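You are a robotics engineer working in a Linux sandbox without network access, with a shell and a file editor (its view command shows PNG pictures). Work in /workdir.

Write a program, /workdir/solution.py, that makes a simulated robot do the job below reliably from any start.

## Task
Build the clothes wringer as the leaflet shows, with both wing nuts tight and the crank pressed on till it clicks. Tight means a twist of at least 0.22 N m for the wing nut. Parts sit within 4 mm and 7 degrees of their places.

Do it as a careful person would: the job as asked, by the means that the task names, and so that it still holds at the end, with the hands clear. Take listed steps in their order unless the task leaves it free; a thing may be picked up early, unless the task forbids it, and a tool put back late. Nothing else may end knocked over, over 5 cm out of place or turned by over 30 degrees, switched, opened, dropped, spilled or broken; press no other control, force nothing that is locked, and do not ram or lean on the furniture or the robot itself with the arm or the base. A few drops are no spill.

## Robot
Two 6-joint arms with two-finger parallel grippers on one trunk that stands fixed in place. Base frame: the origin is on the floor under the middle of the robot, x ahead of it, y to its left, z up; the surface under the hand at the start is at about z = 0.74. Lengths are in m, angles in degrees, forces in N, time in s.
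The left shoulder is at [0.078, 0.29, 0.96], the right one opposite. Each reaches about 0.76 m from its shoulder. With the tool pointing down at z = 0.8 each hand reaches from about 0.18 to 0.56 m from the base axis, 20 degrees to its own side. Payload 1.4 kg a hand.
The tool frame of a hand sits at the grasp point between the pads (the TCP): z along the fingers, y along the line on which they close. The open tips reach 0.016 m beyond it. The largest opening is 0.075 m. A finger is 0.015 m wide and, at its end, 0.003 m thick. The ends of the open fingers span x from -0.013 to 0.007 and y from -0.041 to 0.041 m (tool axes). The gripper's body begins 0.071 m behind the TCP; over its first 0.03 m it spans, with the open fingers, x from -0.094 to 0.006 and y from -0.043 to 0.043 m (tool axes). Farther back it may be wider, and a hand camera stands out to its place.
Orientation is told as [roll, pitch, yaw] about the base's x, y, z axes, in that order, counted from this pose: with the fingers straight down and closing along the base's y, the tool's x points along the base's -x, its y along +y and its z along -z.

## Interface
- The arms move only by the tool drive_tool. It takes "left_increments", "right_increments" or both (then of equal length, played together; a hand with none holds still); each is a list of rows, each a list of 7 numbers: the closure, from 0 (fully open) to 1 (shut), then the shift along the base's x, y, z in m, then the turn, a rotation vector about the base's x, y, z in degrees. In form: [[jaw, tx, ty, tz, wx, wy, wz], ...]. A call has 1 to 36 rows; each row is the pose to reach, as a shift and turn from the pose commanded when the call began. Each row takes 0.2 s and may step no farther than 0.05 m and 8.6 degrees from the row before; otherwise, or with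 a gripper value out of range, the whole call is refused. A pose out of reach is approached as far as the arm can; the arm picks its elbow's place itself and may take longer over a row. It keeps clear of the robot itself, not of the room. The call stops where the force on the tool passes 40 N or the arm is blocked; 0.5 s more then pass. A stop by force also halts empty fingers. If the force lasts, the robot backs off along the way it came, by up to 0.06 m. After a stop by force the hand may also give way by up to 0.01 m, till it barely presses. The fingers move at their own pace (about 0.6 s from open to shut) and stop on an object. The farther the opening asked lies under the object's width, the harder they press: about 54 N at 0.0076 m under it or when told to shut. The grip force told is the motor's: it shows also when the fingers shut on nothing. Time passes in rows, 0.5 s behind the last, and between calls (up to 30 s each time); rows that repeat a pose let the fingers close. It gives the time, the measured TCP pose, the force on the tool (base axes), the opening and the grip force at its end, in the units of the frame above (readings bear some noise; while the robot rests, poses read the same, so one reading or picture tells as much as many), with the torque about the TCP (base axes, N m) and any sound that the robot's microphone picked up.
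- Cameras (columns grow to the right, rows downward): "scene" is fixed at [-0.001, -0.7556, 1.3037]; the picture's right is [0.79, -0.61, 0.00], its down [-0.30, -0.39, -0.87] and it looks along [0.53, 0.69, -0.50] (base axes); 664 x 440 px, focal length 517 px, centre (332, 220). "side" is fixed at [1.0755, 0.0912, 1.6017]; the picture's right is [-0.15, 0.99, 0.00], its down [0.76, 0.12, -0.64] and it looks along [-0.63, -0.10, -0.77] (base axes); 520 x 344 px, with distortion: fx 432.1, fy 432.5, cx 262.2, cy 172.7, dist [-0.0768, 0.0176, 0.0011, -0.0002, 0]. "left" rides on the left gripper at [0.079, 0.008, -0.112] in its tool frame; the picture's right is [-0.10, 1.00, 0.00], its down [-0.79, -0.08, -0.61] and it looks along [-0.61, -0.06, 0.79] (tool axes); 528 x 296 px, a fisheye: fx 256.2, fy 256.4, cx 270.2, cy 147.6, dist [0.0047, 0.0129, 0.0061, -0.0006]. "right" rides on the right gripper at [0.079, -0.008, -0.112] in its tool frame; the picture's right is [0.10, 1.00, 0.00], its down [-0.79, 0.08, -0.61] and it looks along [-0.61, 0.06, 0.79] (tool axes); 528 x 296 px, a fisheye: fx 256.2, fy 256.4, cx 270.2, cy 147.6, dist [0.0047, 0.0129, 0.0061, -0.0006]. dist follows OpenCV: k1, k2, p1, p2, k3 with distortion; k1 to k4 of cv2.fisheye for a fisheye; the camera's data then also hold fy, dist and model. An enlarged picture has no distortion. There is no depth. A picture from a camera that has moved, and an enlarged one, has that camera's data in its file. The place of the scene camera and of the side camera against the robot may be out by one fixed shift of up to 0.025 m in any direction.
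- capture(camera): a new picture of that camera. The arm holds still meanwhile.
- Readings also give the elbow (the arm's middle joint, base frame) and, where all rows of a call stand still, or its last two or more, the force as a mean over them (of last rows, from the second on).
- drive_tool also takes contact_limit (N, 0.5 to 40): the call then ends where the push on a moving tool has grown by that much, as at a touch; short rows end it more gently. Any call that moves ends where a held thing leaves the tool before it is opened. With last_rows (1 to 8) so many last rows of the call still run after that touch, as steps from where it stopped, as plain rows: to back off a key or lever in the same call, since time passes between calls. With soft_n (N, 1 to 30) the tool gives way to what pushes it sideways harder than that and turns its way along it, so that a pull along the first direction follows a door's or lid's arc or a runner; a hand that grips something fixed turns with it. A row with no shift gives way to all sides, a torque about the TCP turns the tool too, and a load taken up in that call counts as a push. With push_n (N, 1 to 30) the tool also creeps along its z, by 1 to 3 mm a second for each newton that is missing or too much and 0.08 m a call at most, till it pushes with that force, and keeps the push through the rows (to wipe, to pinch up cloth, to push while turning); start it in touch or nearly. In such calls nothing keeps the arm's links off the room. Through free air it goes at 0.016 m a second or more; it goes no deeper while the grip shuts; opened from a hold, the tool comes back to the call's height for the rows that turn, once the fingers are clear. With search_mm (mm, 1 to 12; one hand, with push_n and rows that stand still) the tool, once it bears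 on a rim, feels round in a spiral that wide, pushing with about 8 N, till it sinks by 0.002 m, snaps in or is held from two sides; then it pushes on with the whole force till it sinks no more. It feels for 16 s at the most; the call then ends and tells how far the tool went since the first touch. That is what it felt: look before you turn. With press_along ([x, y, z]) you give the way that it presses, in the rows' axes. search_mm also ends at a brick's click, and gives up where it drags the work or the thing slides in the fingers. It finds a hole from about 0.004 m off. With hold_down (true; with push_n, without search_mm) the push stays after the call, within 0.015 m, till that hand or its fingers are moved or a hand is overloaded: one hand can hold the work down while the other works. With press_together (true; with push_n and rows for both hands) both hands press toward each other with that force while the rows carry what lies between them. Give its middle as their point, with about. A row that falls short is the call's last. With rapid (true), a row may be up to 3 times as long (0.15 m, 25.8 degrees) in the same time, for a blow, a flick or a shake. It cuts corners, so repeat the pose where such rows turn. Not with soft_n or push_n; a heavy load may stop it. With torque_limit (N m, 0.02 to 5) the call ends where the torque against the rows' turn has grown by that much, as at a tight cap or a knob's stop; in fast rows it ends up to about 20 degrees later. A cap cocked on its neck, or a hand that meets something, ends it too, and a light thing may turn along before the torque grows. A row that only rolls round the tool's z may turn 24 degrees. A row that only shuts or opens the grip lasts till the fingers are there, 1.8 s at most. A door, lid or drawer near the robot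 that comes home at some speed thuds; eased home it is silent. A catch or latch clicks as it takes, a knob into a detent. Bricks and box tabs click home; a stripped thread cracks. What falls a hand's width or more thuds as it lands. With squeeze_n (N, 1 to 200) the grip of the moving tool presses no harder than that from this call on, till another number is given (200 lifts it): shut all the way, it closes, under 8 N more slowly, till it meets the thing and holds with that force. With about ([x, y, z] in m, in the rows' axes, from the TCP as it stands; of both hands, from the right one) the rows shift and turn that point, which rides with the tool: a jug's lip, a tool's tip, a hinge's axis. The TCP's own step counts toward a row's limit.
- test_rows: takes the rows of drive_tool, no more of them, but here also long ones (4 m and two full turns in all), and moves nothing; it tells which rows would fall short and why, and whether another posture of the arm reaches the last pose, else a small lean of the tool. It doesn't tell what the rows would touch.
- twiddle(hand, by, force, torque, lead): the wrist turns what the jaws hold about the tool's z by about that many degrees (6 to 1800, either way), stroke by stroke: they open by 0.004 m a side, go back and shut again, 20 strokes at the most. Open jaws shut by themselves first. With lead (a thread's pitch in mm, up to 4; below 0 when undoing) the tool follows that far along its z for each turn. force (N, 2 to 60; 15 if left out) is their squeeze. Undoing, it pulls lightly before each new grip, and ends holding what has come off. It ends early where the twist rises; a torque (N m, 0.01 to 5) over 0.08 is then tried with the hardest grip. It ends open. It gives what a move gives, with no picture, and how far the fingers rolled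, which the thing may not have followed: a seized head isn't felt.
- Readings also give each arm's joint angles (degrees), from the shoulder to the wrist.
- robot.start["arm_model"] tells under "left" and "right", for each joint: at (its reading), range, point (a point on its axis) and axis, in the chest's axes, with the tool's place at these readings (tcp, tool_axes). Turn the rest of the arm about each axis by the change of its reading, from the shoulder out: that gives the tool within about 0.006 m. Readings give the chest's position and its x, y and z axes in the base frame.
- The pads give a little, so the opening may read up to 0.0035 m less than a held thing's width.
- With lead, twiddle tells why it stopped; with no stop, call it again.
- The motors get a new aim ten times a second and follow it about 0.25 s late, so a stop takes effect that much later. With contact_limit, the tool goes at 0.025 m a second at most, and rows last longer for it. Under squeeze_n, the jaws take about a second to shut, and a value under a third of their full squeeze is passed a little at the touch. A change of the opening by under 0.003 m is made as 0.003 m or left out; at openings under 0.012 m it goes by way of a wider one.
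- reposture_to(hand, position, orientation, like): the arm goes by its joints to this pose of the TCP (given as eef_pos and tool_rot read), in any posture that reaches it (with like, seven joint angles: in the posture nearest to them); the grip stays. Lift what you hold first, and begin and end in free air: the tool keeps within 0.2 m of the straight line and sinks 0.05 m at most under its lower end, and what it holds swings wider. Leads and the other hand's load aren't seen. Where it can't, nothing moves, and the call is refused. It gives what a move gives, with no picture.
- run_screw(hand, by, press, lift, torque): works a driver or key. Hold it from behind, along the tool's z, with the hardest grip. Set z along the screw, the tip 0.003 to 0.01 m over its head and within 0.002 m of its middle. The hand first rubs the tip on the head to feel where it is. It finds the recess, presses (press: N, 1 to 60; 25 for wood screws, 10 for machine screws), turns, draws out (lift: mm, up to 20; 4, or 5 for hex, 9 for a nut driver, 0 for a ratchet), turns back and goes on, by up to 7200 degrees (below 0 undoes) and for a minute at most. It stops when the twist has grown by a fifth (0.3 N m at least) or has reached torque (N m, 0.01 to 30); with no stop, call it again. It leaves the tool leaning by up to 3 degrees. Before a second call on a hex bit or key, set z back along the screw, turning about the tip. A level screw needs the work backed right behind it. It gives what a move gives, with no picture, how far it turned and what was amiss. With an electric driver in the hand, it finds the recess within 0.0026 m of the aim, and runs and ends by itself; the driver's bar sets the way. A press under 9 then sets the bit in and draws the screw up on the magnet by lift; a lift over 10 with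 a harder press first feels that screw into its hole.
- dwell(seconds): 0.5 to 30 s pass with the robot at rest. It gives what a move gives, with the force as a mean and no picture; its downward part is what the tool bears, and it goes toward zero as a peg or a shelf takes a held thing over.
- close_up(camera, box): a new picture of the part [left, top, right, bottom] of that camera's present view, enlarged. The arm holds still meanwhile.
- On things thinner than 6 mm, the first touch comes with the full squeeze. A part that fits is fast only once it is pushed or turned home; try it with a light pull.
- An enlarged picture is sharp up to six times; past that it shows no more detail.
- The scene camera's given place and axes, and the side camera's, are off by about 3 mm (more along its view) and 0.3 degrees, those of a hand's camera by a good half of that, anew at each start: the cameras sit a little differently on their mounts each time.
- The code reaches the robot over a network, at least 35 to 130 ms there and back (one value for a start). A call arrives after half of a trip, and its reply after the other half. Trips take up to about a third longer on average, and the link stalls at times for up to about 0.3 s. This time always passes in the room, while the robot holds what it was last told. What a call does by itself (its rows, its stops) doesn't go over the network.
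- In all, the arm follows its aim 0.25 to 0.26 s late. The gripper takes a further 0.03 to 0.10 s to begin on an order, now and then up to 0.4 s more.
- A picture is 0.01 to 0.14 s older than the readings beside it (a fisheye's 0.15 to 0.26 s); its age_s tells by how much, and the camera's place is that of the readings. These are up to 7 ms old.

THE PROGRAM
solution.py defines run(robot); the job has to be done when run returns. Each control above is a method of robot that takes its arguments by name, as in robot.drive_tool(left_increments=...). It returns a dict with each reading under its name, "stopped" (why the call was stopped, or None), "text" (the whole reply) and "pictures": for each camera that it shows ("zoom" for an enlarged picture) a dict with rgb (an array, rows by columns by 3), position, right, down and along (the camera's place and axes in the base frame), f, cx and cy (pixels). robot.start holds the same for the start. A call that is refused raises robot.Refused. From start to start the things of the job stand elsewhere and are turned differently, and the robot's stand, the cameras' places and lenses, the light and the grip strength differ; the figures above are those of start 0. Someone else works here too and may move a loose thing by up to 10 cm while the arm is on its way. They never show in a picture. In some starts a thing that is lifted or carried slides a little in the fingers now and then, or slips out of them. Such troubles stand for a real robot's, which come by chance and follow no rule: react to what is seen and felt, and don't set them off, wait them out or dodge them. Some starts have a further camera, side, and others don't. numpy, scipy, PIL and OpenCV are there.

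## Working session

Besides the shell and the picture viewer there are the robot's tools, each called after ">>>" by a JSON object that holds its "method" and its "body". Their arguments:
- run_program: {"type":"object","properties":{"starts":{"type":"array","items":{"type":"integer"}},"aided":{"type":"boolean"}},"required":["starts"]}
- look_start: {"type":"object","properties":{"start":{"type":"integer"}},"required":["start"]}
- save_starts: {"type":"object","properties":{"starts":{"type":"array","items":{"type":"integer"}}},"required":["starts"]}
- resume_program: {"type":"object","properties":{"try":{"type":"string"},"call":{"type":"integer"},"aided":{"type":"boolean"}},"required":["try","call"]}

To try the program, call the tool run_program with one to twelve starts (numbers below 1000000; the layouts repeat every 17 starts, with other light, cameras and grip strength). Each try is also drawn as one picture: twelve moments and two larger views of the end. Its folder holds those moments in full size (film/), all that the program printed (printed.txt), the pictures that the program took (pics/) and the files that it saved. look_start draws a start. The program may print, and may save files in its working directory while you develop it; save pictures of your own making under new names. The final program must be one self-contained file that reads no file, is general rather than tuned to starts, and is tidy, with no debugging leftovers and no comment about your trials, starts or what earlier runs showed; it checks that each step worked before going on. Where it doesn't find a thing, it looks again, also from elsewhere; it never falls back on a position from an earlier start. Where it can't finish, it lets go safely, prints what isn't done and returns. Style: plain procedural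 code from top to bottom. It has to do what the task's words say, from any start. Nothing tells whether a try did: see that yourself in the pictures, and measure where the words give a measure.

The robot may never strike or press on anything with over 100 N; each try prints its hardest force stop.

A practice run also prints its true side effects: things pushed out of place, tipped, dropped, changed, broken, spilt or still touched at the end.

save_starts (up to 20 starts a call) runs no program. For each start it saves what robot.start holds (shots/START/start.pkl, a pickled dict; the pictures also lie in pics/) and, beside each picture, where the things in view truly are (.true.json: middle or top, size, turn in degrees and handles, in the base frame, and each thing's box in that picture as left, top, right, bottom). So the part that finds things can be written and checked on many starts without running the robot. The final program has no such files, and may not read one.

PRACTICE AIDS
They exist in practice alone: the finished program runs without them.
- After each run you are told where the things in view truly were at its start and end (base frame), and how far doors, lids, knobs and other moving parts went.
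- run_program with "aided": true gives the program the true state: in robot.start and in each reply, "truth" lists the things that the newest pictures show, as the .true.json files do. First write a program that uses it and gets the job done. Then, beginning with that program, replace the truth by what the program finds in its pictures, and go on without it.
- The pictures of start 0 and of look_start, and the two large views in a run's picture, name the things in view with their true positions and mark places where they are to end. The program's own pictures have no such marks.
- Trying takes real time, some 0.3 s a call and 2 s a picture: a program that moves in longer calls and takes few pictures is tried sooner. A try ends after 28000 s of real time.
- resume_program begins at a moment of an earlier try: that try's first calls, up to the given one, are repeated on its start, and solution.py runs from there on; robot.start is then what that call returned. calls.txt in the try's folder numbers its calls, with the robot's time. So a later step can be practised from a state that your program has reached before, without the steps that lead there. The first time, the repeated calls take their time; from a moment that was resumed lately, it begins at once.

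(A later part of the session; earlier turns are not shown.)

```bash
cd /workdir; cat src/30_vision.py src/60_sight.py
```

```text
# ---------------------------------------------------------------- fitting models to pictures

def make_view(picture):
    axes = np.column_stack([picture['right'], picture['down'], picture['along']])
    tones = cv2.GaussianBlur(np.log(picture['rgb'].astype(np.float32) + 25), (0, 0), 0.7)
    return SimpleNamespace(rgb=picture['rgb'], tones=tones, f=picture['f'], cx=picture['cx'], cy=picture['cy'],
                           pose=pose(picture['position'], Rotation.from_matrix(axes).as_matrix()),
                           screens=[], responses={})


def project(view, points):
    local = apply(inverse(view.pose), points)
    return local[..., :2] / np.maximum(local[..., 2:], 0.01) * view.f + (view.cx - 0.5, view.cy - 0.5)


def in_picture(view, pixels, border=4):
    return ((pixels > border) & (pixels < np.array(view.rgb.shape[1::-1]) - 1 - border)).all(-1)


def visible_edges(view, model, place, screens=(), most=500, anywhere=False):
    """Indices of the model's edge samples that the view shows; with anywhere, if nothing else were in the way."""
    eye = apply(inverse(place), view.pose[:3, 3])
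    rays = unit(eye - model.points)
    first, second = (rays * model.first).sum(1), (rays * model.second).sum(1)
    shown = np.where(model.sharp, np.maximum(first, second) > 0, first * second < 0)
    shown &= np.abs((rays * model.tangents).sum(1)) < 0.97
    index = np.flatnonzero(shown)
    if not anywhere:
        index = index[in_picture(view, project(view, apply(place, model.points[index])))]
    index = index[::len(index) // (2 * most) + 1]
    index = index[~hidden(model, eye, model.points[index])]
    if not anywhere:
        index = index[~screened(list(screens) + view.screens, view.pose[:3, 3], apply(place, model.points[index]))]
    return index


def edge_pixels(view, points, tangents):
    """Where edge samples lie in the picture, and the edges' normals there."""
    pixels = project(view, points)
    ways = unit(project(view, points + 0.1 * MM * tangents) - pixels)
    return pixels, ways[..., ::-1] * (1, -1)


def edge_slopes(view, points, normals, pivot):
    """How many pixels edge samples move along their normals for a shift of the pivot and a turn about it."""
    local = apply(inverse(view.pose), points)
    pull = np.column_stack([normals, -(normals * local[:, :2]).sum(1) / local[:, 2]])
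    pull = pull * view.f / local[:, 2:] @ view.pose[:3, :3].T
    return np.hstack([pull, np.cross(points - pivot, pull)])


def edge_candidates(view, pixels, normals, reach):
    """The edges that cross each sample's normal: their offsets in pixels and their strengths from 0 to 1."""
    across = np.arange(-reach - 2, reach + 3)[None, :, None, None] * normals[:, None, None]
    along = np.arange(-4, 5, 2)[None, None, :, None] * (normals[:, ::-1] * (1, -1))[:, None, None]
    grid = (pixels[:, None, None] + across + along).astype(np.float32).reshape(len(pixels), -1, 2)
    strips = cv2.remap(view.tones, grid, None, cv2.INTER_LINEAR, borderMode=cv2.BORDER_REPLICATE)
    strips = strips.reshape(len(pixels), -1, 5, 3)
    steps = strips[:, 2:] - strips[:, :-2]
    mean = steps.mean(2)
    slope = np.sqrt((mean ** 2).mean(2))
    scatter = np.sqrt(((steps - mean[:, :, None]) ** 2).mean((2, 3)))
    before, here, after = slope[:, :-2], slope[:, 1:-1], slope[:, 2:]
    offsets = np.arange(-reach, reach + 1) + ((after - before) / (4 * here - 2 * before - 2 * after + 1e-9)).clip(-1, 1)
    strengths = here ** 2 / (here ** 2 + 0.035 ** 2 + 2 * scatter[:, 1:-1] ** 2)
    return offsets, strengths * ((here >= before) & (here > after))


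def refine(views, bodies, pivot, slack, reaches=(12, 5, 3), screens=()):
    """Moves rigidly joined bodies, a list of (model, pose), until their edges meet the pictures' edges.

    The slack is the 6 x 6 spread of the shift of the pivot and of the turn about it (radians) that is
    believed possible. Returns the motion, the share of the edges that were met and the information gained.
    """
    belief = np.linalg.inv(slack)
    total, information, met, seen = np.zeros(6), belief, 0.0, 0.0
    motion = np.eye(4)
    for reach in reaches:
        slopes, offsets, strengths, weights = [], [], [], []
        placed = [(model, motion @ place) for model, place in bodies]
        for view in views:
            for number, (model, place) in enumerate(placed):
                index = visible_edges(view, model, place, list(screens) + placed[:number] + placed[number + 1:])
                if len(index) < 3:
                    continue
                points = apply(place, model.points[index])
                pixels, normals = edge_pixels(view, points, model.tangents[index] @ place[:3, :3].T)
                slopes.append(edge_slopes(view, points, normals, pivot + total[:3]))
                found = edge_candidates(view, pixels, normals, reach)
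                offsets.append(found[0])
                strengths.append(found[1])
                weights.append((model.lengths[index] * view.f / apply(inverse(view.pose), points)[:, 2] / 8).clip(0, 1))
        if not slopes:
            return SimpleNamespace(motion=motion, score=0.0, count=0.0, information=0 * belief)
        slopes, offsets, strengths, weights = map(np.concatenate, (slopes, offsets, strengths, weights))
        step = np.zeros(6)
        for width in np.geomspace(max(reach / 2, 1.2), max(reach / 6, 1.0), 7):
            misses = offsets - (slopes @ step)[:, None]
            likely = strengths * np.exp(-0.5 * (misses / width) ** 2)
            trust = weights * likely.sum(1) / (likely.sum(1) + 0.25) / (2 * width) ** 2
            miss = (likely * misses).sum(1) / (likely.sum(1) + 1e-9)
            information = slopes.T * trust @ slopes + belief
            step += np.linalg.solve(information, slopes.T @ (trust * miss) - belief @ (total + step))
        misses = offsets - (slopes @ step)[:, None]
        met, seen = weights @ (strengths * np.exp(-0.5 * (misses / 1.5) ** 2)).max(1), weights.sum()
        motion = moved(pose(pivot + total[:3]), step[:3], np.degrees(step[3:])) @ pose(-pivot - total[:3]) @ motion
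        total += step
    return SimpleNamespace(motion=motion, score=met / seen, count=seen, information=information - belief)


def spread_of(shift, degrees, axes=np.eye(3)):
    """A 6 x 6 spread from the uncertainties along and about three axes."""
    result = np.zeros((6, 6))
    result[:3, :3] = axes * (np.ones(3) * shift) ** 2 @ axes.T
    result[3:, 3:] = axes * np.radians(np.ones(3) * degrees) ** 2 @ axes.T
    return result


def responses(view, shrink):
    """Maps of how clear an edge is near each pixel, for eight directions, on a smaller picture."""
    if shrink not in view.responses:
        small = cv2.resize(view.tones, None, fx=1 / shrink, fy=1 / shrink, interpolation=cv2.INTER_AREA)
        dx, dy = cv2.Sobel(small, cv2.CV_32F, 1, 0) / 4, cv2.Sobel(small, cv2.CV_32F, 0, 1) / 4
        xx, xy, yy = (dx * dx).mean(2), (dx * dy).mean(2), (dy * dy).mean(2)
        power = xx + yy
        clear = power / (power + 0.06 ** 2 + 0.7 * cv2.GaussianBlur(power, (0, 0), 2.5))
        maps = []
        for angle in np.arange(8) * np.pi / 8:
            c, s = np.cos(angle), np.sin(angle)
            agree = (c * c * xx + 2 * c * s * xy + s * s * yy) / (power + 1e-9)
            layer = cv2.dilate((clear * agree ** 4).astype(np.float32), np.ones((2, 2)))
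            maps.append(cv2.GaussianBlur(layer, (0, 0), 0.8))
        view.responses[shrink] = np.array(maps)
    return view.responses[shrink]


def slide_scores(view, points, tangents, reach, shrink):
    """How well edge samples fit for each shift across the picture of up to reach small pixels."""
    pixels, normals = edge_pixels(view, points, tangents)
    maps = responses(view, shrink)
    ways = np.round(np.arctan2(normals[:, 1], normals[:, 0]) * 8 / np.pi).astype(int) % 8
    cells = np.round((pixels + 0.5) / shrink).astype(int)
    steps = np.arange(-reach, reach + 1)
    rows = (cells[:, 1, None] + steps).clip(0, maps.shape[1] - 1)
    columns = (cells[:, 0, None] + steps).clip(0, maps.shape[2] - 1)
    return maps[ways[:, None, None], rows[:, :, None], columns[:, None, :]].mean(0)


def best_shifts(scores, count):
    """The highest separate peaks of a map of slide_scores, as (score, shift in small pixels)."""
    rows, columns = np.nonzero(scores >= cv2.dilate(scores, np.ones((5, 5))))
    order = np.argsort(-scores[rows, columns])[:count]
    return [(scores[rows[k], columns[k]], np.array([columns[k], rows[k]]) - len(scores) // 2) for k in order]


def sideways(view, point, pixels):
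    """The shift, square to the view, that moves a point by so many pixels."""
    return view.pose[:3, :2] @ pixels * apply(inverse(view.pose), point)[2] / view.f


def either_way(span, step):
    count = round(min(span / step, 4))
    return np.linspace(-span, span, 2 * count + 1) if count else [0]


def register(view, body, pivot, slack, screens=(), tries=3):
    """Like refine for one body in one view, where it may lie as far off as the slack allows.

    It tries out shifts across the picture together with the two other motions that warp the body's image most.
    """
    model, place = body
    index = visible_edges(view, model, place, screens)
    if len(index) < 10:
        return SimpleNamespace(motion=np.eye(4), score=0.0, count=0.0, information=0 * slack)
    index = index[::len(index) // 250 + 1]
    points, tangents = apply(place, model.points[index]), model.tangents[index] @ place[:3, :3].T
    across, sight = view.pose[:3, :2], unit(pivot - view.pose[:3, 3])
    depth = max(0.05, apply(inverse(view.pose), pivot)[2])
    reach = min(120, 2 * np.sqrt(np.trace(across.T @ slack[:3, :3] @ across)) * view.f / depth)
    shrink = int(np.clip(reach / 20, 2, 4))
    others = np.column_stack([np.r_[sight, 0, 0, 0], np.eye(6)[:, 3:]])
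    others = others @ np.linalg.cholesky(others.T @ slack @ others)
    normals = edge_pixels(view, points, tangents)[1]
    warps = edge_slopes(view, points, normals, pivot) @ others
    _, sizes, modes = np.linalg.svd(warps - normals @ np.linalg.lstsq(normals, warps, rcond=0.05)[0], full_matrices=False)
    steps = 1.5 * shrink * np.sqrt(len(points)) / sizes
    guesses = []
    for first in either_way(1.8, steps[0]):
        for second in either_way(1.5, steps[1]):
            twist = others @ (first * modes[0] + second * modes[1])
            start = moved(pose(pivot), twist[:3], np.degrees(twist[3:])) @ pose(-pivot)
            scores = slide_scores(view, apply(start, points), tangents @ start[:3, :3].T, int(reach / shrink) + 1, shrink)
            guesses += [(score, shifted(start, sideways(view, pivot, shift * shrink))) for score, shift in best_shifts(scores, tries)]
    fits = []
    for _, guess in sorted(guesses, key=lambda entry: -entry[0])[:tries]:
        fit = refine([view], [(model, guess @ place)], apply(guess, pivot), slack, (5 * shrink, 3 * shrink, 4, 3), screens)
        fit.motion = fit.motion @ guess
        fits.append(fit)
    return max(fits, key=lambda fit: fit.score)


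# ---------------------------------------------------------------- looking with the hands' cameras

GOOD_FIT = 0.42


def in_lens(arm, point):
    """Where the hand's fisheye shows a point, and whether that is within its picture."""
    local = apply(inverse(true_pose(arm) @ arm.mount), point)
    pixel = (arm.lens['cx'], arm.lens['cy']) + arm.lens['f'] * np.arctan2(np.hypot(*local[:2]), local[2]) * unit(local[:2])
    return pixel, ((pixel > 0) & (pixel < arm.lens['rgb'].shape[1::-1])).all()


def snap(arm, point, radius):
    """An enlarged picture of what lies within the radius of a point."""
    distance = np.linalg.norm(point - apply(true_pose(arm), arm.mount[:3, 3]))
    half = np.clip(arm.lens['f'] * np.arctan2(radius, distance), 25, 145)
    middle = in_lens(arm, point)[0].clip(half, np.array(arm.lens['rgb'].shape[1::-1]) - half)
    box = [int(edge) for edge in (*(middle - half), *(middle + half))]
    view = make_view(cell.robot.close_up(camera=arm.name, box=box)['pictures']['zoom'])
    view.arm, view.reading, view.width, view.other_arm = arm, arm.reading, arm.width, arm_bodies(other_arm(arm))
    age_errors()
    update_view(view)
    return view


def update_view(view):
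    tool = true_pose(view.arm, view.reading)
    view.pose = tool @ view.arm.mount
    view.screens = [(model, tool @ offset) for model, offset in gripper(view.width)[:3]] + view.other_arm


def find_fingers(arm):
    """Corrects the camera's place on the hand from where it shows the fingers."""
    view = snap(arm, apply(true_pose(arm), -0.015 * Z), 0.06)
    view.pose, view.screens = arm.mount, [(HAND, np.eye(4))]
    fit = refine([view], gripper(arm.width)[:2], arm.mount[:3, 3], spread_of(2 * MM, 0.15), (14, 8, 4, 3))
    if fit.score > 0.3:
        arm.mount = inverse(fit.motion) @ arm.mount


def effects_on(thing, pivot):
    """How the filter's errors shift a thing's point and turn the thing."""
    effects = np.zeros((6, len(cell.errors)))
    if cell.frame in (thing, thing.holder):
        effects[:, FRAME_ERRORS] = carried(cell.frame.pose, pivot)
    elif thing.holder is not None:
        effects[:, thing.holder.errors] = error_effects(thing.holder, thing.holder.joints, pivot)
    if thing is cell.subject:
        effects[:, SUBJECT_ERRORS] = carried(place_of(thing) @ pose(thing.model.centre), pivot)
    return effects


def doubt_against_frame(thing, pivot):
    effects = effects_on(thing, pivot) - effects_on(cell.frame, pivot)
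    return effects @ cell.doubt @ effects.T


def take_up(thing, shift, degrees):
    """Makes the thing the subject, its pose in doubt by so much along and about the base's axes."""
    cell.subject = thing
    set_doubt(SUBJECT_ERRORS, spread_of(shift, degrees, place_of(thing)[:3, :3].T))


def upset(thing):
    """What the filter's doubt grows by if the frame has slid on the table, or the subject has been shifted."""
    extra = np.zeros_like(cell.doubt)
    if thing is cell.frame:
        extra[FRAME_ERRORS, FRAME_ERRORS] = spread_of((8 * MM, 8 * MM, 0.1 * MM), (0.02, 0.02, 2))
    else:
        extra[SUBJECT_ERRORS, SUBJECT_ERRORS] = spread_of(6 * MM, min(10, 0.3 / thing.model.size))
    return extra


def fit_in(view, thing, doubt):
    """Fits a thing to the view near its expected pose. The evidence weighs the edges met against the surprise."""
    place = place_of(thing)
    screens = bodies_of(other for other in cell.things if other is not thing)
    shown = visible_edges(view, thing.model, place, screens)
    pivot = apply(place, thing.model.points[shown].mean(0) if len(shown) else thing.model.centre)
    effects = effects_on(thing, pivot)
    effects[:, view.arm.errors] -= error_effects(view.arm, joints_for(view.arm, view.reading), pivot)
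    expected = effects @ doubt @ effects.T
    fit = register(view, (thing.model, place), pivot, 2 * expected + spread_of(0.7 * MM, 0.3), screens)
    shift, spin = difference(fit.motion @ pose(pivot), pose(pivot))
    depth = np.linalg.norm(pivot - view.pose[:3, 3])
    flaws = spread_of(depth * np.array([0.001, 0.001, 0.003]), 0.1 + 0.01 / thing.model.size, view.pose[:3, :3])
    fit.twist, fit.effects, fit.doubt = np.r_[shift, np.radians(spin)], effects, doubt
    fit.weight = np.linalg.solve(np.eye(6) + fit.information @ (flaws + expected), fit.information)
    fit.evidence = fit.count * (fit.score - GOOD_FIT + 0.05 * (thing.kind == 'spring')) - fit.twist @ fit.weight @ fit.twist / 3
    return fit


def learn(view, fit):
    """Updates the filter, and the poses that it looks after, with a fit."""
    linked = fit.doubt @ fit.effects.T
    cell.errors += linked @ fit.weight @ fit.twist
    cell.doubt = fit.doubt - linked @ fit.weight @ linked.T
    cell.doubt = (cell.doubt + cell.doubt.T) / 2
    for body, errors, centre in ((cell.frame, FRAME_ERRORS, 0), (cell.subject, SUBJECT_ERRORS, 1)):
        if body is not None:
            pivot, twist = pose(centre * body.model.centre), cell.errors[errors]
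            body.pose = body.pose @ pivot @ pose(twist[:3], rot(np.degrees(twist[3:]))) @ inverse(pivot)
        cell.errors[errors] = 0
    update_view(view)


def observe(view, thing, least=3):
    """Measures the frame or the subject in the view. Tells whether there was enough evidence of it."""
    fit = fit_in(view, thing, cell.doubt)
    if fit.count > 25 and (fit.score < 0.62 or fit.twist @ fit.weight @ fit.twist > 20):
        bolder = fit_in(view, thing, cell.doubt + upset(thing))
        bolder.evidence -= 6 + 0.06 * bolder.count
        fit = max(fit, bolder, key=lambda fit: fit.evidence)
    if fit.evidence > least:
        learn(view, fit)
    return fit.evidence > least


def directions(leans, bearings):
    """Unit vectors that lean from the vertical by so many degrees, toward each of the bearings."""
    return [rot(Z, bearing) @ rot(Y, lean) @ Z for lean in leans for bearing in bearings]


def facing(side):
    """A rotation whose z axis points against the side."""
    return Rotation.align_vectors([-side], [Z])[0].as_matrix()


def look_from(arm, point, distance, sides, costs=None, avoid=()):
    """Moves the camera to see a point from one of the sides, the cheaper or else the earlier the better.

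    Tells whether it could.
    """
    tools, merits = [], []
    for side, cost in zip(sides, np.linspace(0, 15, len(sides)) if costs is None else costs):
        for raised in (15, 5):
            tools += list(pose(point + distance * side, rot(side, np.arange(0, 360, 20)) @ facing(side) @ rot(X, -raised)))
            merits += [raised / 3 - cost] * 18
    tools = np.array(tools) @ inverse(arm.mount)
    joints = postures_for(arm, tools)
    merits += leeway(joints).clip(None, 12) - np.abs(joints - arm.joints).max(1) / 20 - np.abs(joints[:, 5]) / 15
    movers = gripper(arm.width) + [(thing.model, thing.pose) for thing in held_by(arm)]
    usable = np.flatnonzero((leeway(joints) > 2) & (height_of(movers, tools) > cell.table + 0.03))
    usable = usable[clearance(movers, tools[usable], surroundings(arm) + list(avoid), 0.025) > 0.02]
    for index in usable[np.argsort(-merits[usable])][:30]:
        apart = clearance(arm_bodies(arm, tools[index], arm.width), np.eye(4)[None], avoid, 0.025)[0]
        postures = route(arm, tools[index]) if min(apart, room_along(arm, joints[[index]])[0]) > 0.018 else None
        if postures is not None:
            travel(arm, tools[index], postures)
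            return True
    return False


def blur_from(eye, point, thing, screens):
    """The 6 x 6 spread that a close picture of a point, taken from the eye, would leave in a thing's pose."""
    view = SimpleNamespace(pose=pose(eye, facing(unit(eye - point))), f=264 / 0.06 * np.linalg.norm(eye - point), cx=264, cy=264,
                           rgb=np.empty((528, 528, 0)), screens=screens)
    place, information = place_of(thing), inverse(spread_of(0.02, 10))
    index = visible_edges(view, thing.model, place, bodies_of(other for other in cell.things if other is not thing), most=150)
    if len(index):
        points = apply(place, thing.model.points[index])
        slopes = edge_slopes(view, points, edge_pixels(view, points, thing.model.tangents[index] @ place[:3, :3].T)[1], point)
        information += slopes.T @ slopes / 20
    return inverse(information)
```

```bash
cd /workdir; cat src/65_search.py src/70_survey.py
```

```text
# ---------------------------------------------------------------- finding things on the table

UPRIGHT = np.eye(3)
NUT_ON_ITS_SIDE = [rot(X, 90) @ rot(Z, roll) for roll in (19, -19)]
BOARD = 8 * MM
PLANKS = ('bridge', 'feed board')
LARGE_PARTS = ('drip pan', 'grey roller', 'cream roller', 'crank', *PLANKS)
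SMALL_PARTS = ('bottom bearing', 'tall bearing', 'pinned bearing', 'spring', 'wing nut')
TINTS = {'drip pan': (0, -150, -250, 35), 'grey roller': (-100, -150, -200, 20), 'cream roller': (100, -150, -200, 25),
         'crank': (0, 250, 0, -75), 'bridge': (0, 250, -250, -5), 'feed board': (0, -250, 250, 5)}


def turned(rotations, first, last, step):
    return [rot(Z, yaw) @ rotation for rotation in rotations for yaw in np.arange(first, last, step)]


def ways_to_lie(kind, toppled=False):
    """The rotations in which a kind of part may be found."""
    if kind == 'spring':
        return turned([UPRIGHT], 0, 360, 90) + turned([rot(X, lean) @ rot(Z, spin) for lean in (90, 58) for spin in (0, 120, 240)], 0, 360, 15)
    if kind == 'wing nut':
        return turned([UPRIGHT] + toppled * [rot(X, 180)], 0, 180, 12) + turned(NUT_ON_ITS_SIDE + toppled * [rot(X, 112)], 0, 360, 12)
    if kind == 'crank':
        return turned([rot(Y, -90)] + toppled * [rot(Y, 90)], 0, 360, 10)
    if 'bearing' in kind:
        standing = turned([UPRIGHT], 0, 180, 12)
        leaning = [rot(Y, lean) @ rotation for lean in (20, -20) for rotation in standing]
        return standing + leaning + toppled * turned([rot(X, 180), rot(X, 90), rot(Y, 90)], 0, 360, 12)
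    if kind == 'parts board':
        return turned([UPRIGHT], -3 - 9 * toppled, 4 + 9 * toppled, 3)
    return turned([UPRIGHT], 0, 360, 4) if toppled else turned([UPRIGHT, rot(Z, 180)][:1 + (kind == 'grey roller')], 82, 99, 4)


def resting(kind, rotation, point, level):
    """The pose of a part that is turned so and rests at that level, its middle over the point."""
    model = FRAME if kind == 'frame' else MODELS[kind]
    middle = rotation @ model.centre
    return pose((point[0] - middle[0], point[1] - middle[1], level - (model.corners @ rotation[2]).min()), rotation)


def masked_responses(view, shrink, known):
    """The edge maps of the view, blank at known bodies; of large ones, on which parts may lie, only at their edges."""
    maps = responses(view, shrink).copy()
    mask = np.zeros(maps.shape[1:], np.uint8)
    for model, place in list(known) + view.screens:
        if model.size > 0.1:
            pixels = project(view, apply(place, model.points[visible_edges(view, model, place, most=3000)]))
            mask[tuple((pixels[:, ::-1] / shrink).astype(int).T)] = 1
        for corners in model.pieces if model.size <= 0.1 else ():
            points = apply(place, corners)
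            if apply(inverse(view.pose), points)[:, 2].min() > 0.02:
                cv2.fillConvexPoly(mask, cv2.convexHull(((project(view, points) + 0.5) / shrink).astype(np.int32)), 1)
    mask = cv2.dilate(mask, np.ones((2 * round(4 / shrink) + 1,) * 2))
    mask[[0, -1]] = mask[:, [0, -1]] = 1
    maps[:, mask > 0] = 0.1
    return maps


def scan(view, maps, shrink, model, place, offsets):
    """The best of the offsets from a pose for the model's edges, as (score, pose)."""
    index = visible_edges(view, model, place, most=120, anywhere=True)
    index = index[np.searchsorted(np.cumsum(model.lengths[index]), np.linspace(0.005, 0.995, 90) * model.lengths[index].sum())]
    points = apply(place, model.points[index])
    normals = edge_pixels(view, points, model.tangents[index] @ place[:3, :3].T)[1]
    ways = np.round(np.arctan2(normals[:, 1], normals[:, 0]) * 8 / np.pi).astype(int) % 8
    points = apply(inverse(view.pose), points).astype(np.float32)
    for some, kept in ((slice(2, None, 5), len(offsets) // 12 + 1), (slice(None), 1)):
        x, y, z = points[some].T[:, None] + (offsets @ view.pose[:3, :3]).astype(np.float32).T[:, :, None]
        scale = np.float32(view.f / shrink) / np.maximum(z, 0.02)
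        rows = (y * scale + (view.cy / shrink + 0.5)).astype(np.int32).clip(0, maps.shape[1] - 1)
        columns = (x * scale + (view.cx / shrink + 0.5)).astype(np.int32).clip(0, maps.shape[2] - 1)
        scores = maps[ways[some], rows, columns].mean(1)
        offsets, best = offsets[np.argsort(-scores)[:kept]], scores.max()
    return best, shifted(place, offsets[0])


def candidates(view, kind, rotations, level, low, high, known=(), count=6):
    """The likeliest poses of a kind of thing whose middle lies between two corners of the table's plane."""
    model = FRAME if kind == 'frame' else MODELS[kind]
    step, tile = (4 * MM, 0.12) if model.size > 0.1 else (1.6 * MM, 0.05)
    depth = np.linalg.norm(np.r_[(np.array(low) + high) / 2, level] - view.pose[:3, 3])
    shrink = int(np.clip(round(0.7 * step * view.f / depth), 1, 6))
    maps = masked_responses(view, shrink, known)
    steps = np.arange(-tile / 2, tile / 2, step)
    offsets = block(steps, steps, (0,))
    found = []
    for centre in block(*(np.arange(a + tile / 2, b + tile / 2, tile) for a, b in zip(low, high)), (level,)):
        if in_picture(view, project(view, centre), -0.4 * tile * view.f / depth):
            found += [scan(view, maps, shrink, model, resting(kind, rotation, centre, level), offsets) for rotation in rotations]
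    chosen = []
    for score, place in sorted(found, key=lambda entry: -entry[0]):
        alike = sum(np.linalg.norm(apply(place, model.centre) - apply(other, model.centre)) < 0.012 for other in chosen)
        if alike < 2 and len(chosen) < count:
            chosen.append(place)
    return chosen


def on_level(view, pixel, level):
    """The point at that height which a pixel shows."""
    ray = view.pose[:3, :3] @ ((pixel[0] - view.cx) / view.f, (pixel[1] - view.cy) / view.f, 1)
    return view.pose[:3, 3] + ray * (level - view.pose[2, 3]) / min(ray[2], -0.05)


def busy_spots(view, known, level):
    """The points at a level around which edges gather that no known body explains, the busiest first."""
    scale = view.f / np.linalg.norm(on_level(view, np.array(view.rgb.shape[1::-1]) / 2, level) - view.pose[:3, 3]) / 2
    maps = np.array([cv2.GaussianBlur(layer, (0, 0), 7 * MM * scale) for layer in masked_responses(view, 2, known)])
    busy = np.sort(maps, axis=0)[2:6].mean(0)
    rows, columns = np.nonzero((busy > 0.125) & (busy >= cv2.dilate(busy, np.ones((int(0.02 * scale) | 1,) * 2))))
    return [on_level(view, (2 * columns[k], 2 * rows[k]), level) for k in np.argsort(-busy[rows, columns])[:12]]


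def holes_seen(view, model, place):
    """Evidence from whether a plank's holes look dark; its straight edges alone could be those of any board."""
    evidence = 0.0
    for hole in model.holes:
        points = apply(place, np.vstack([hole, hole + block((-5, 5), (-5, 5), (0,)) * MM]))
        pixels = project(view, points)
        if in_picture(view, pixels).all() and not screened(view.screens, view.pose[:3, 3], points).any():
            inside, *around = (view.tones[round(row), round(column)].mean() for column, row in pixels)
            evidence += 100 * (np.clip(min(around) - inside, 0, 0.5) - 0.25)
    return evidence


def tint_seen(view, kind, place, known):
    """Evidence from a large part's colour: how much lighter, redder and yellower than a plain grey it is."""
    line = block((0,), (-25, -35, -45), (-54.5,)) if kind == 'crank' else block((0,), range(-80, 81, 20), (5,))
    points = apply(place, line * MM)
    pixels = project(view, points)
    pixels = pixels[in_picture(view, pixels) & ~screened(known + view.screens, view.pose[:3, 3], points)]
    if kind not in TINTS or not len(pixels):
        return 0.0
    red, green, blue = np.median([view.tones[round(row), round(column)] for column, row in pixels], axis=0)
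    return np.clip(np.dot(TINTS[kind], (green - 5.3, red - green, green - blue, 1)), -50, 50)


def weigh(views, kind, place, known, in_line=True):
    """Fits a supposed part to the views, one after the other, and sums up the evidence for it.

    In line means that the pose already matches the first view.
    """
    model = MODELS[kind]
    spread = spread_of(5 * MM, (6, 6, 8)) if model.size < 0.1 else spread_of((8 * MM, 8 * MM, 2 * MM), (0.5, 0.5, 2))
    find = SimpleNamespace(kind=kind, evidence=0.0, score=0.0, sightings=0)
    for view in views:
        slack, pivot = spread + spread_of(1.5 * MM, 0.5), apply(place, model.centre)
        if in_line and view is views[0]:
            fit = refine([view], [(model, place)], pivot, slack, (8, 6, 4, 3), known)
        else:
            fit = register(view, (model, place), pivot, slack + spread_of(model.size / 60, 0), known, tries=2)
        if fit.count > 12:
            find.evidence += (fit.count * (fit.score - 0.4) + holes_seen(view, model, fit.motion @ place)
                              + tint_seen(view, kind, fit.motion @ place, known))
            if fit.score > GOOD_FIT:
                place, spread = fit.motion @ place, inverse(inverse(slack) + fit.information)
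                find.score, find.sightings = max(find.score, fit.score), find.sightings + 1
        if not find.sightings:
            break
    find.place, find.middle = place, apply(place, model.centre)
    return find


def lacking(kind):
    return 1 + (kind in SMALL_PARTS or kind == 'feed board') - sum(thing.kind == kind for thing in cell.things)


def overlap(first, second):
    """Whether one of two bodies has matter deep within the other's bounds."""
    for (model, place), (other, other_place) in ((first, second), (second, first)):
        cores = apply(inverse(other_place) @ place, 0.7 * model.outline + 0.3 * model.centre)
        if (distances(other, cores, 0.0) < -1.5 * MM).mean() > 0.02 or np.linalg.norm(cores.mean(0) - other.centre) < 0.012:
            return True
    return False


def accept(finds):
    """Takes the best find at each place for true, as far as such parts are lacking."""
    taken = parts_known()
    for find in sorted(finds, key=lambda find: -find.evidence):
        body = MODELS[find.kind], find.place
        if find.evidence > 6 and find.score > 0.5 and not any(overlap(body, other) for other in taken):
            taken.append(body)
            if lacking(find.kind):
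                cell.things.append(make_thing(find.kind, find.place))


def parts_known(but=None):
    return bodies_of(thing for thing in cell.things if thing.kind != 'parts board' and thing is not but)


def find_large_parts(areas, kinds, reach, toppled=False):
    """Looks within reach of the middles of some areas, a list of (middle, views).

    The planks come last: when other parts are known, their straight edges mislead less.
    """
    for some in ([kind for kind in kinds if kind not in PLANKS], [kind for kind in kinds if kind in PLANKS]):
        known, finds = parts_known(), []
        for kind in filter(lacking, some):
            level = cell.table + BOARD * (0 if kind == 'parts board' else 1 + (kind in PLANKS))
            for middle, views in areas:
                finds += [weigh([view] + [other for other in views if other is not view], kind, place, known)
                          for view in views for place in candidates(view, kind, ways_to_lie(kind, toppled), level,
                                                                    middle[:2] - reach, middle[:2] + reach, known)]
        accept(finds)


def find_small_parts(views, kinds, toppled=False):
    known, finds = parts_known(), []
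    steps = np.arange(-15, 16, 1.5) * MM
    for view in views:
        maps = masked_responses(view, 3, known)
        for spot in busy_spots(view, known, cell.table + 0.02) if any(map(lacking, kinds)) else ():
            if any(find.score > 0.62 and find.sightings > 1 and np.linalg.norm(find.middle - spot) < 0.02 for find in finds):
                continue
            for kind in filter(lacking, kinds):
                scans = [scan(view, maps, 3, MODELS[kind], resting(kind, rotation, spot, cell.table + 0.006), block(steps, steps, (0,)))
                         for rotation in ways_to_lie(kind, toppled)]
                finds += [weigh([view] + [other for other in views if other is not view], kind, place, known)
                          for score, place in sorted(scans, key=lambda entry: -entry[0])[:3] if score > 0.3]
    accept(finds)


def frame_in(view, yaws):
    """The best pose and score of the frame in a view of the whole table."""
    places = candidates(view, 'frame', turned([UPRIGHT], *yaws), cell.table, (0.25, -0.36), (0.85, 0.36))
    fits = [refine([view], [(FRAME, place)], apply(place, FRAME.centre), spread_of(0.015, (0.3, 0.3, 4)), (6, 4, 3))
            for place in places]
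    return max(((fit.motion @ place, fit.score) for fit, place in zip(fits, places)), key=lambda entry: entry[1])


def in_frame(*point):
    return apply(cell.frame.pose, point)


def sight_frame(arm, bearing, leans=(50, 60, 40)):
    """Measures the frame, and with it the arm, from a good way off."""
    middle = in_frame(0, 0.04 * arm.side, 0.09)
    bearings = 180 - arm.side * (bearing + np.array([0, -15, 15, -30]))
    return look_from(arm, middle, 0.36, directions(leans, bearings)) and observe(snap(arm, middle, 0.17), cell.frame, 25)


def find_frame():
    """Finds the frame roughly with a fixed camera, then exactly with both hands' cameras."""
    cell.frame = make_thing('frame', np.eye(4))
    cameras = [name for name in ('scene', 'side') if name in cell.robot.start['pictures']]
    for camera, yaws in [('scene', (-18, 19, 6))] + [(name, (-90, 90, 6)) for name in cameras]:
        height, width = cell.robot.start['pictures'][camera]['rgb'].shape[:2]
        view = make_view(cell.robot.close_up(camera=camera, box=[0, 0, width, height])['pictures']['zoom'])
        place, score = frame_in(view, yaws)
        if score > 0.5:
            put_frame(place, 0.025)
            cell.things = [cell.frame]
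        for arm in cell.arms:
            park(arm)
        if score > 0.5 and all([calibrate(arm) for arm in cell.arms]):
            cell.table = cell.frame.pose[2, 3]
            cell.fixtures.append((LEAFLET, cell.frame.pose))
            return
    raise RuntimeError('the frame was not found')


def regain_frame():
    """Measures the frame from afar, and finds it anew if it has been moved."""
    for arm in sorted(cell.arms, key=lambda arm: len(held_by(arm))):
        for bearing in (30, 0):
            if look_from(arm, in_frame(0, 0, 0.09), 0.42, directions((45, 55, 35), 180 - arm.side * (bearing + np.array([0, -15, 15])))):
                view = snap(arm, in_frame(0, 0, 0.09), 0.24)
                if observe(view, cell.frame, 14):
                    return
                place, score = frame_in(view, (yaw_of(cell.frame.pose) - 24, yaw_of(cell.frame.pose) + 25, 6))
                believed = cell.frame.pose
                put_frame(place, 6 * MM)
                if observe(view, cell.frame, 14):
                    return
                cell.frame.pose = believed
        park(arm)
    raise RuntimeError('the frame was not found again')


def put_frame(place, doubt):
    cell.frame.pose = pose((*place[:2, 3], cell.table), rot(Z, yaw_of(place)))
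    set_doubt(FRAME_ERRORS, spread_of((doubt, doubt, doubt / 8), (0.05, 0.05, 1)))


def yaw_of(place):
    return np.degrees(np.arctan2(place[1, 0], place[0, 0]))


def calibrate(arm):
    set_jaws(arm, OPENING)
    find_fingers(arm)
    seen = sum(sight_frame(arm, bearing) for bearing in (50, 5))
    park(arm)
    return seen > 0


def views_of(arm, point, distance, radius, leans, bearing):
    """A list with one view of a point from above, or an empty one if the camera can't get there."""
    if not look_from(arm, point, distance, directions(leans, 180 - arm.side * (bearing + np.array([0, -20, 20, -45, 45, 80])))):
        return []
    view = snap(arm, point, radius)
    observe(view, cell.frame, 8)
    return [view]


def survey():
    """Finds the loose parts, which are laid out beside the frame and before it."""
    beside, before = [], []
    for arm in cell.arms:
        beside.append(views_of(arm, in_frame(-0.08, 0.31 * arm.side, 0.02), 0.47, 0.25, (35, 45, 25), 10)
                      + views_of(arm, in_frame(-0.17, 0.29 * arm.side, 0.02), 0.34, 0.17, (20, 30, 10), -10))
        before += views_of(arm, in_frame(-0.17, 0.12 * arm.side, 0.02), 0.3, 0.115, (20, 30, 10), 30)
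        before += views_of(arm, in_frame(-0.17, 0, 0.02), 0.3, 0.115, (30, 20, 40), 50)
        park(arm)
    for view in sum(beside, before):
        update_view(view)
    find_large_parts([(in_frame(-0.165, 0, 0), before)], ['parts board'], 0.06)
    find_large_parts([(in_frame(-0.07, 0.32 * arm.side, 0), views) for arm, views in zip(cell.arms, beside)], LARGE_PARTS, 0.17)
    find_small_parts(before, SMALL_PARTS)
    cell.last_seen = in_frame(-0.17, 0, 0)
    search(cell.last_seen)


def forget_gone(views):
    """Forgets the loose parts that the views should show but don't."""
    for thing in held_by(None):
        if thing.kind in SMALL_PARTS + LARGE_PARTS:
            others = bodies_of(other for other in cell.things if other is not thing)
            middle = apply(thing.pose, thing.model.centre)
            showing = [view for view in views if in_picture(view, project(view, middle), 60)
                       and not screened(others + view.screens, view.pose[:3, 3], middle[None])[0]]
            if len(showing) > 1 and not any(weigh([view], thing.kind, thing.pose, others, False).sightings for view in showing):
                forget(thing)


def forget(thing):
    cell.things = [other for other in cell.things if other is not thing]
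    cell.subject = None


def search(near):
    """Looks for the parts that are lacking, from a point outward, over all the table in reach."""
    spots = block(np.arange(0.27, 0.7, 0.14), np.arange(-0.56, 0.6, 0.16), (cell.table + 0.02,))
    spots = spots[np.argsort(np.linalg.norm(spots - near, axis=1))]
    for spot in [np.r_[near[:2], cell.table + 0.02], *spots]:
        small, large = (list(filter(lacking, kinds)) for kinds in (SMALL_PARTS, LARGE_PARTS))
        if not small + large:
            break
        arm = min(cell.arms, key=lambda arm: np.linalg.norm(arm.foot - spot) + len(held_by(arm)))
        park(other_arm(arm))
        distance, radius = (0.3, 0.125) if small else (0.42, 0.23)
        views = views_of(arm, spot, distance, radius, (20, 30, 10, 45), -10) + views_of(arm, spot, distance, radius, (35, 45, 25), 50)
        forget_gone(views)
        for toppled in (False, True):
            find_small_parts(views, SMALL_PARTS, toppled)
        find_large_parts([(spot, views)], LARGE_PARTS, 0.17, True)
```

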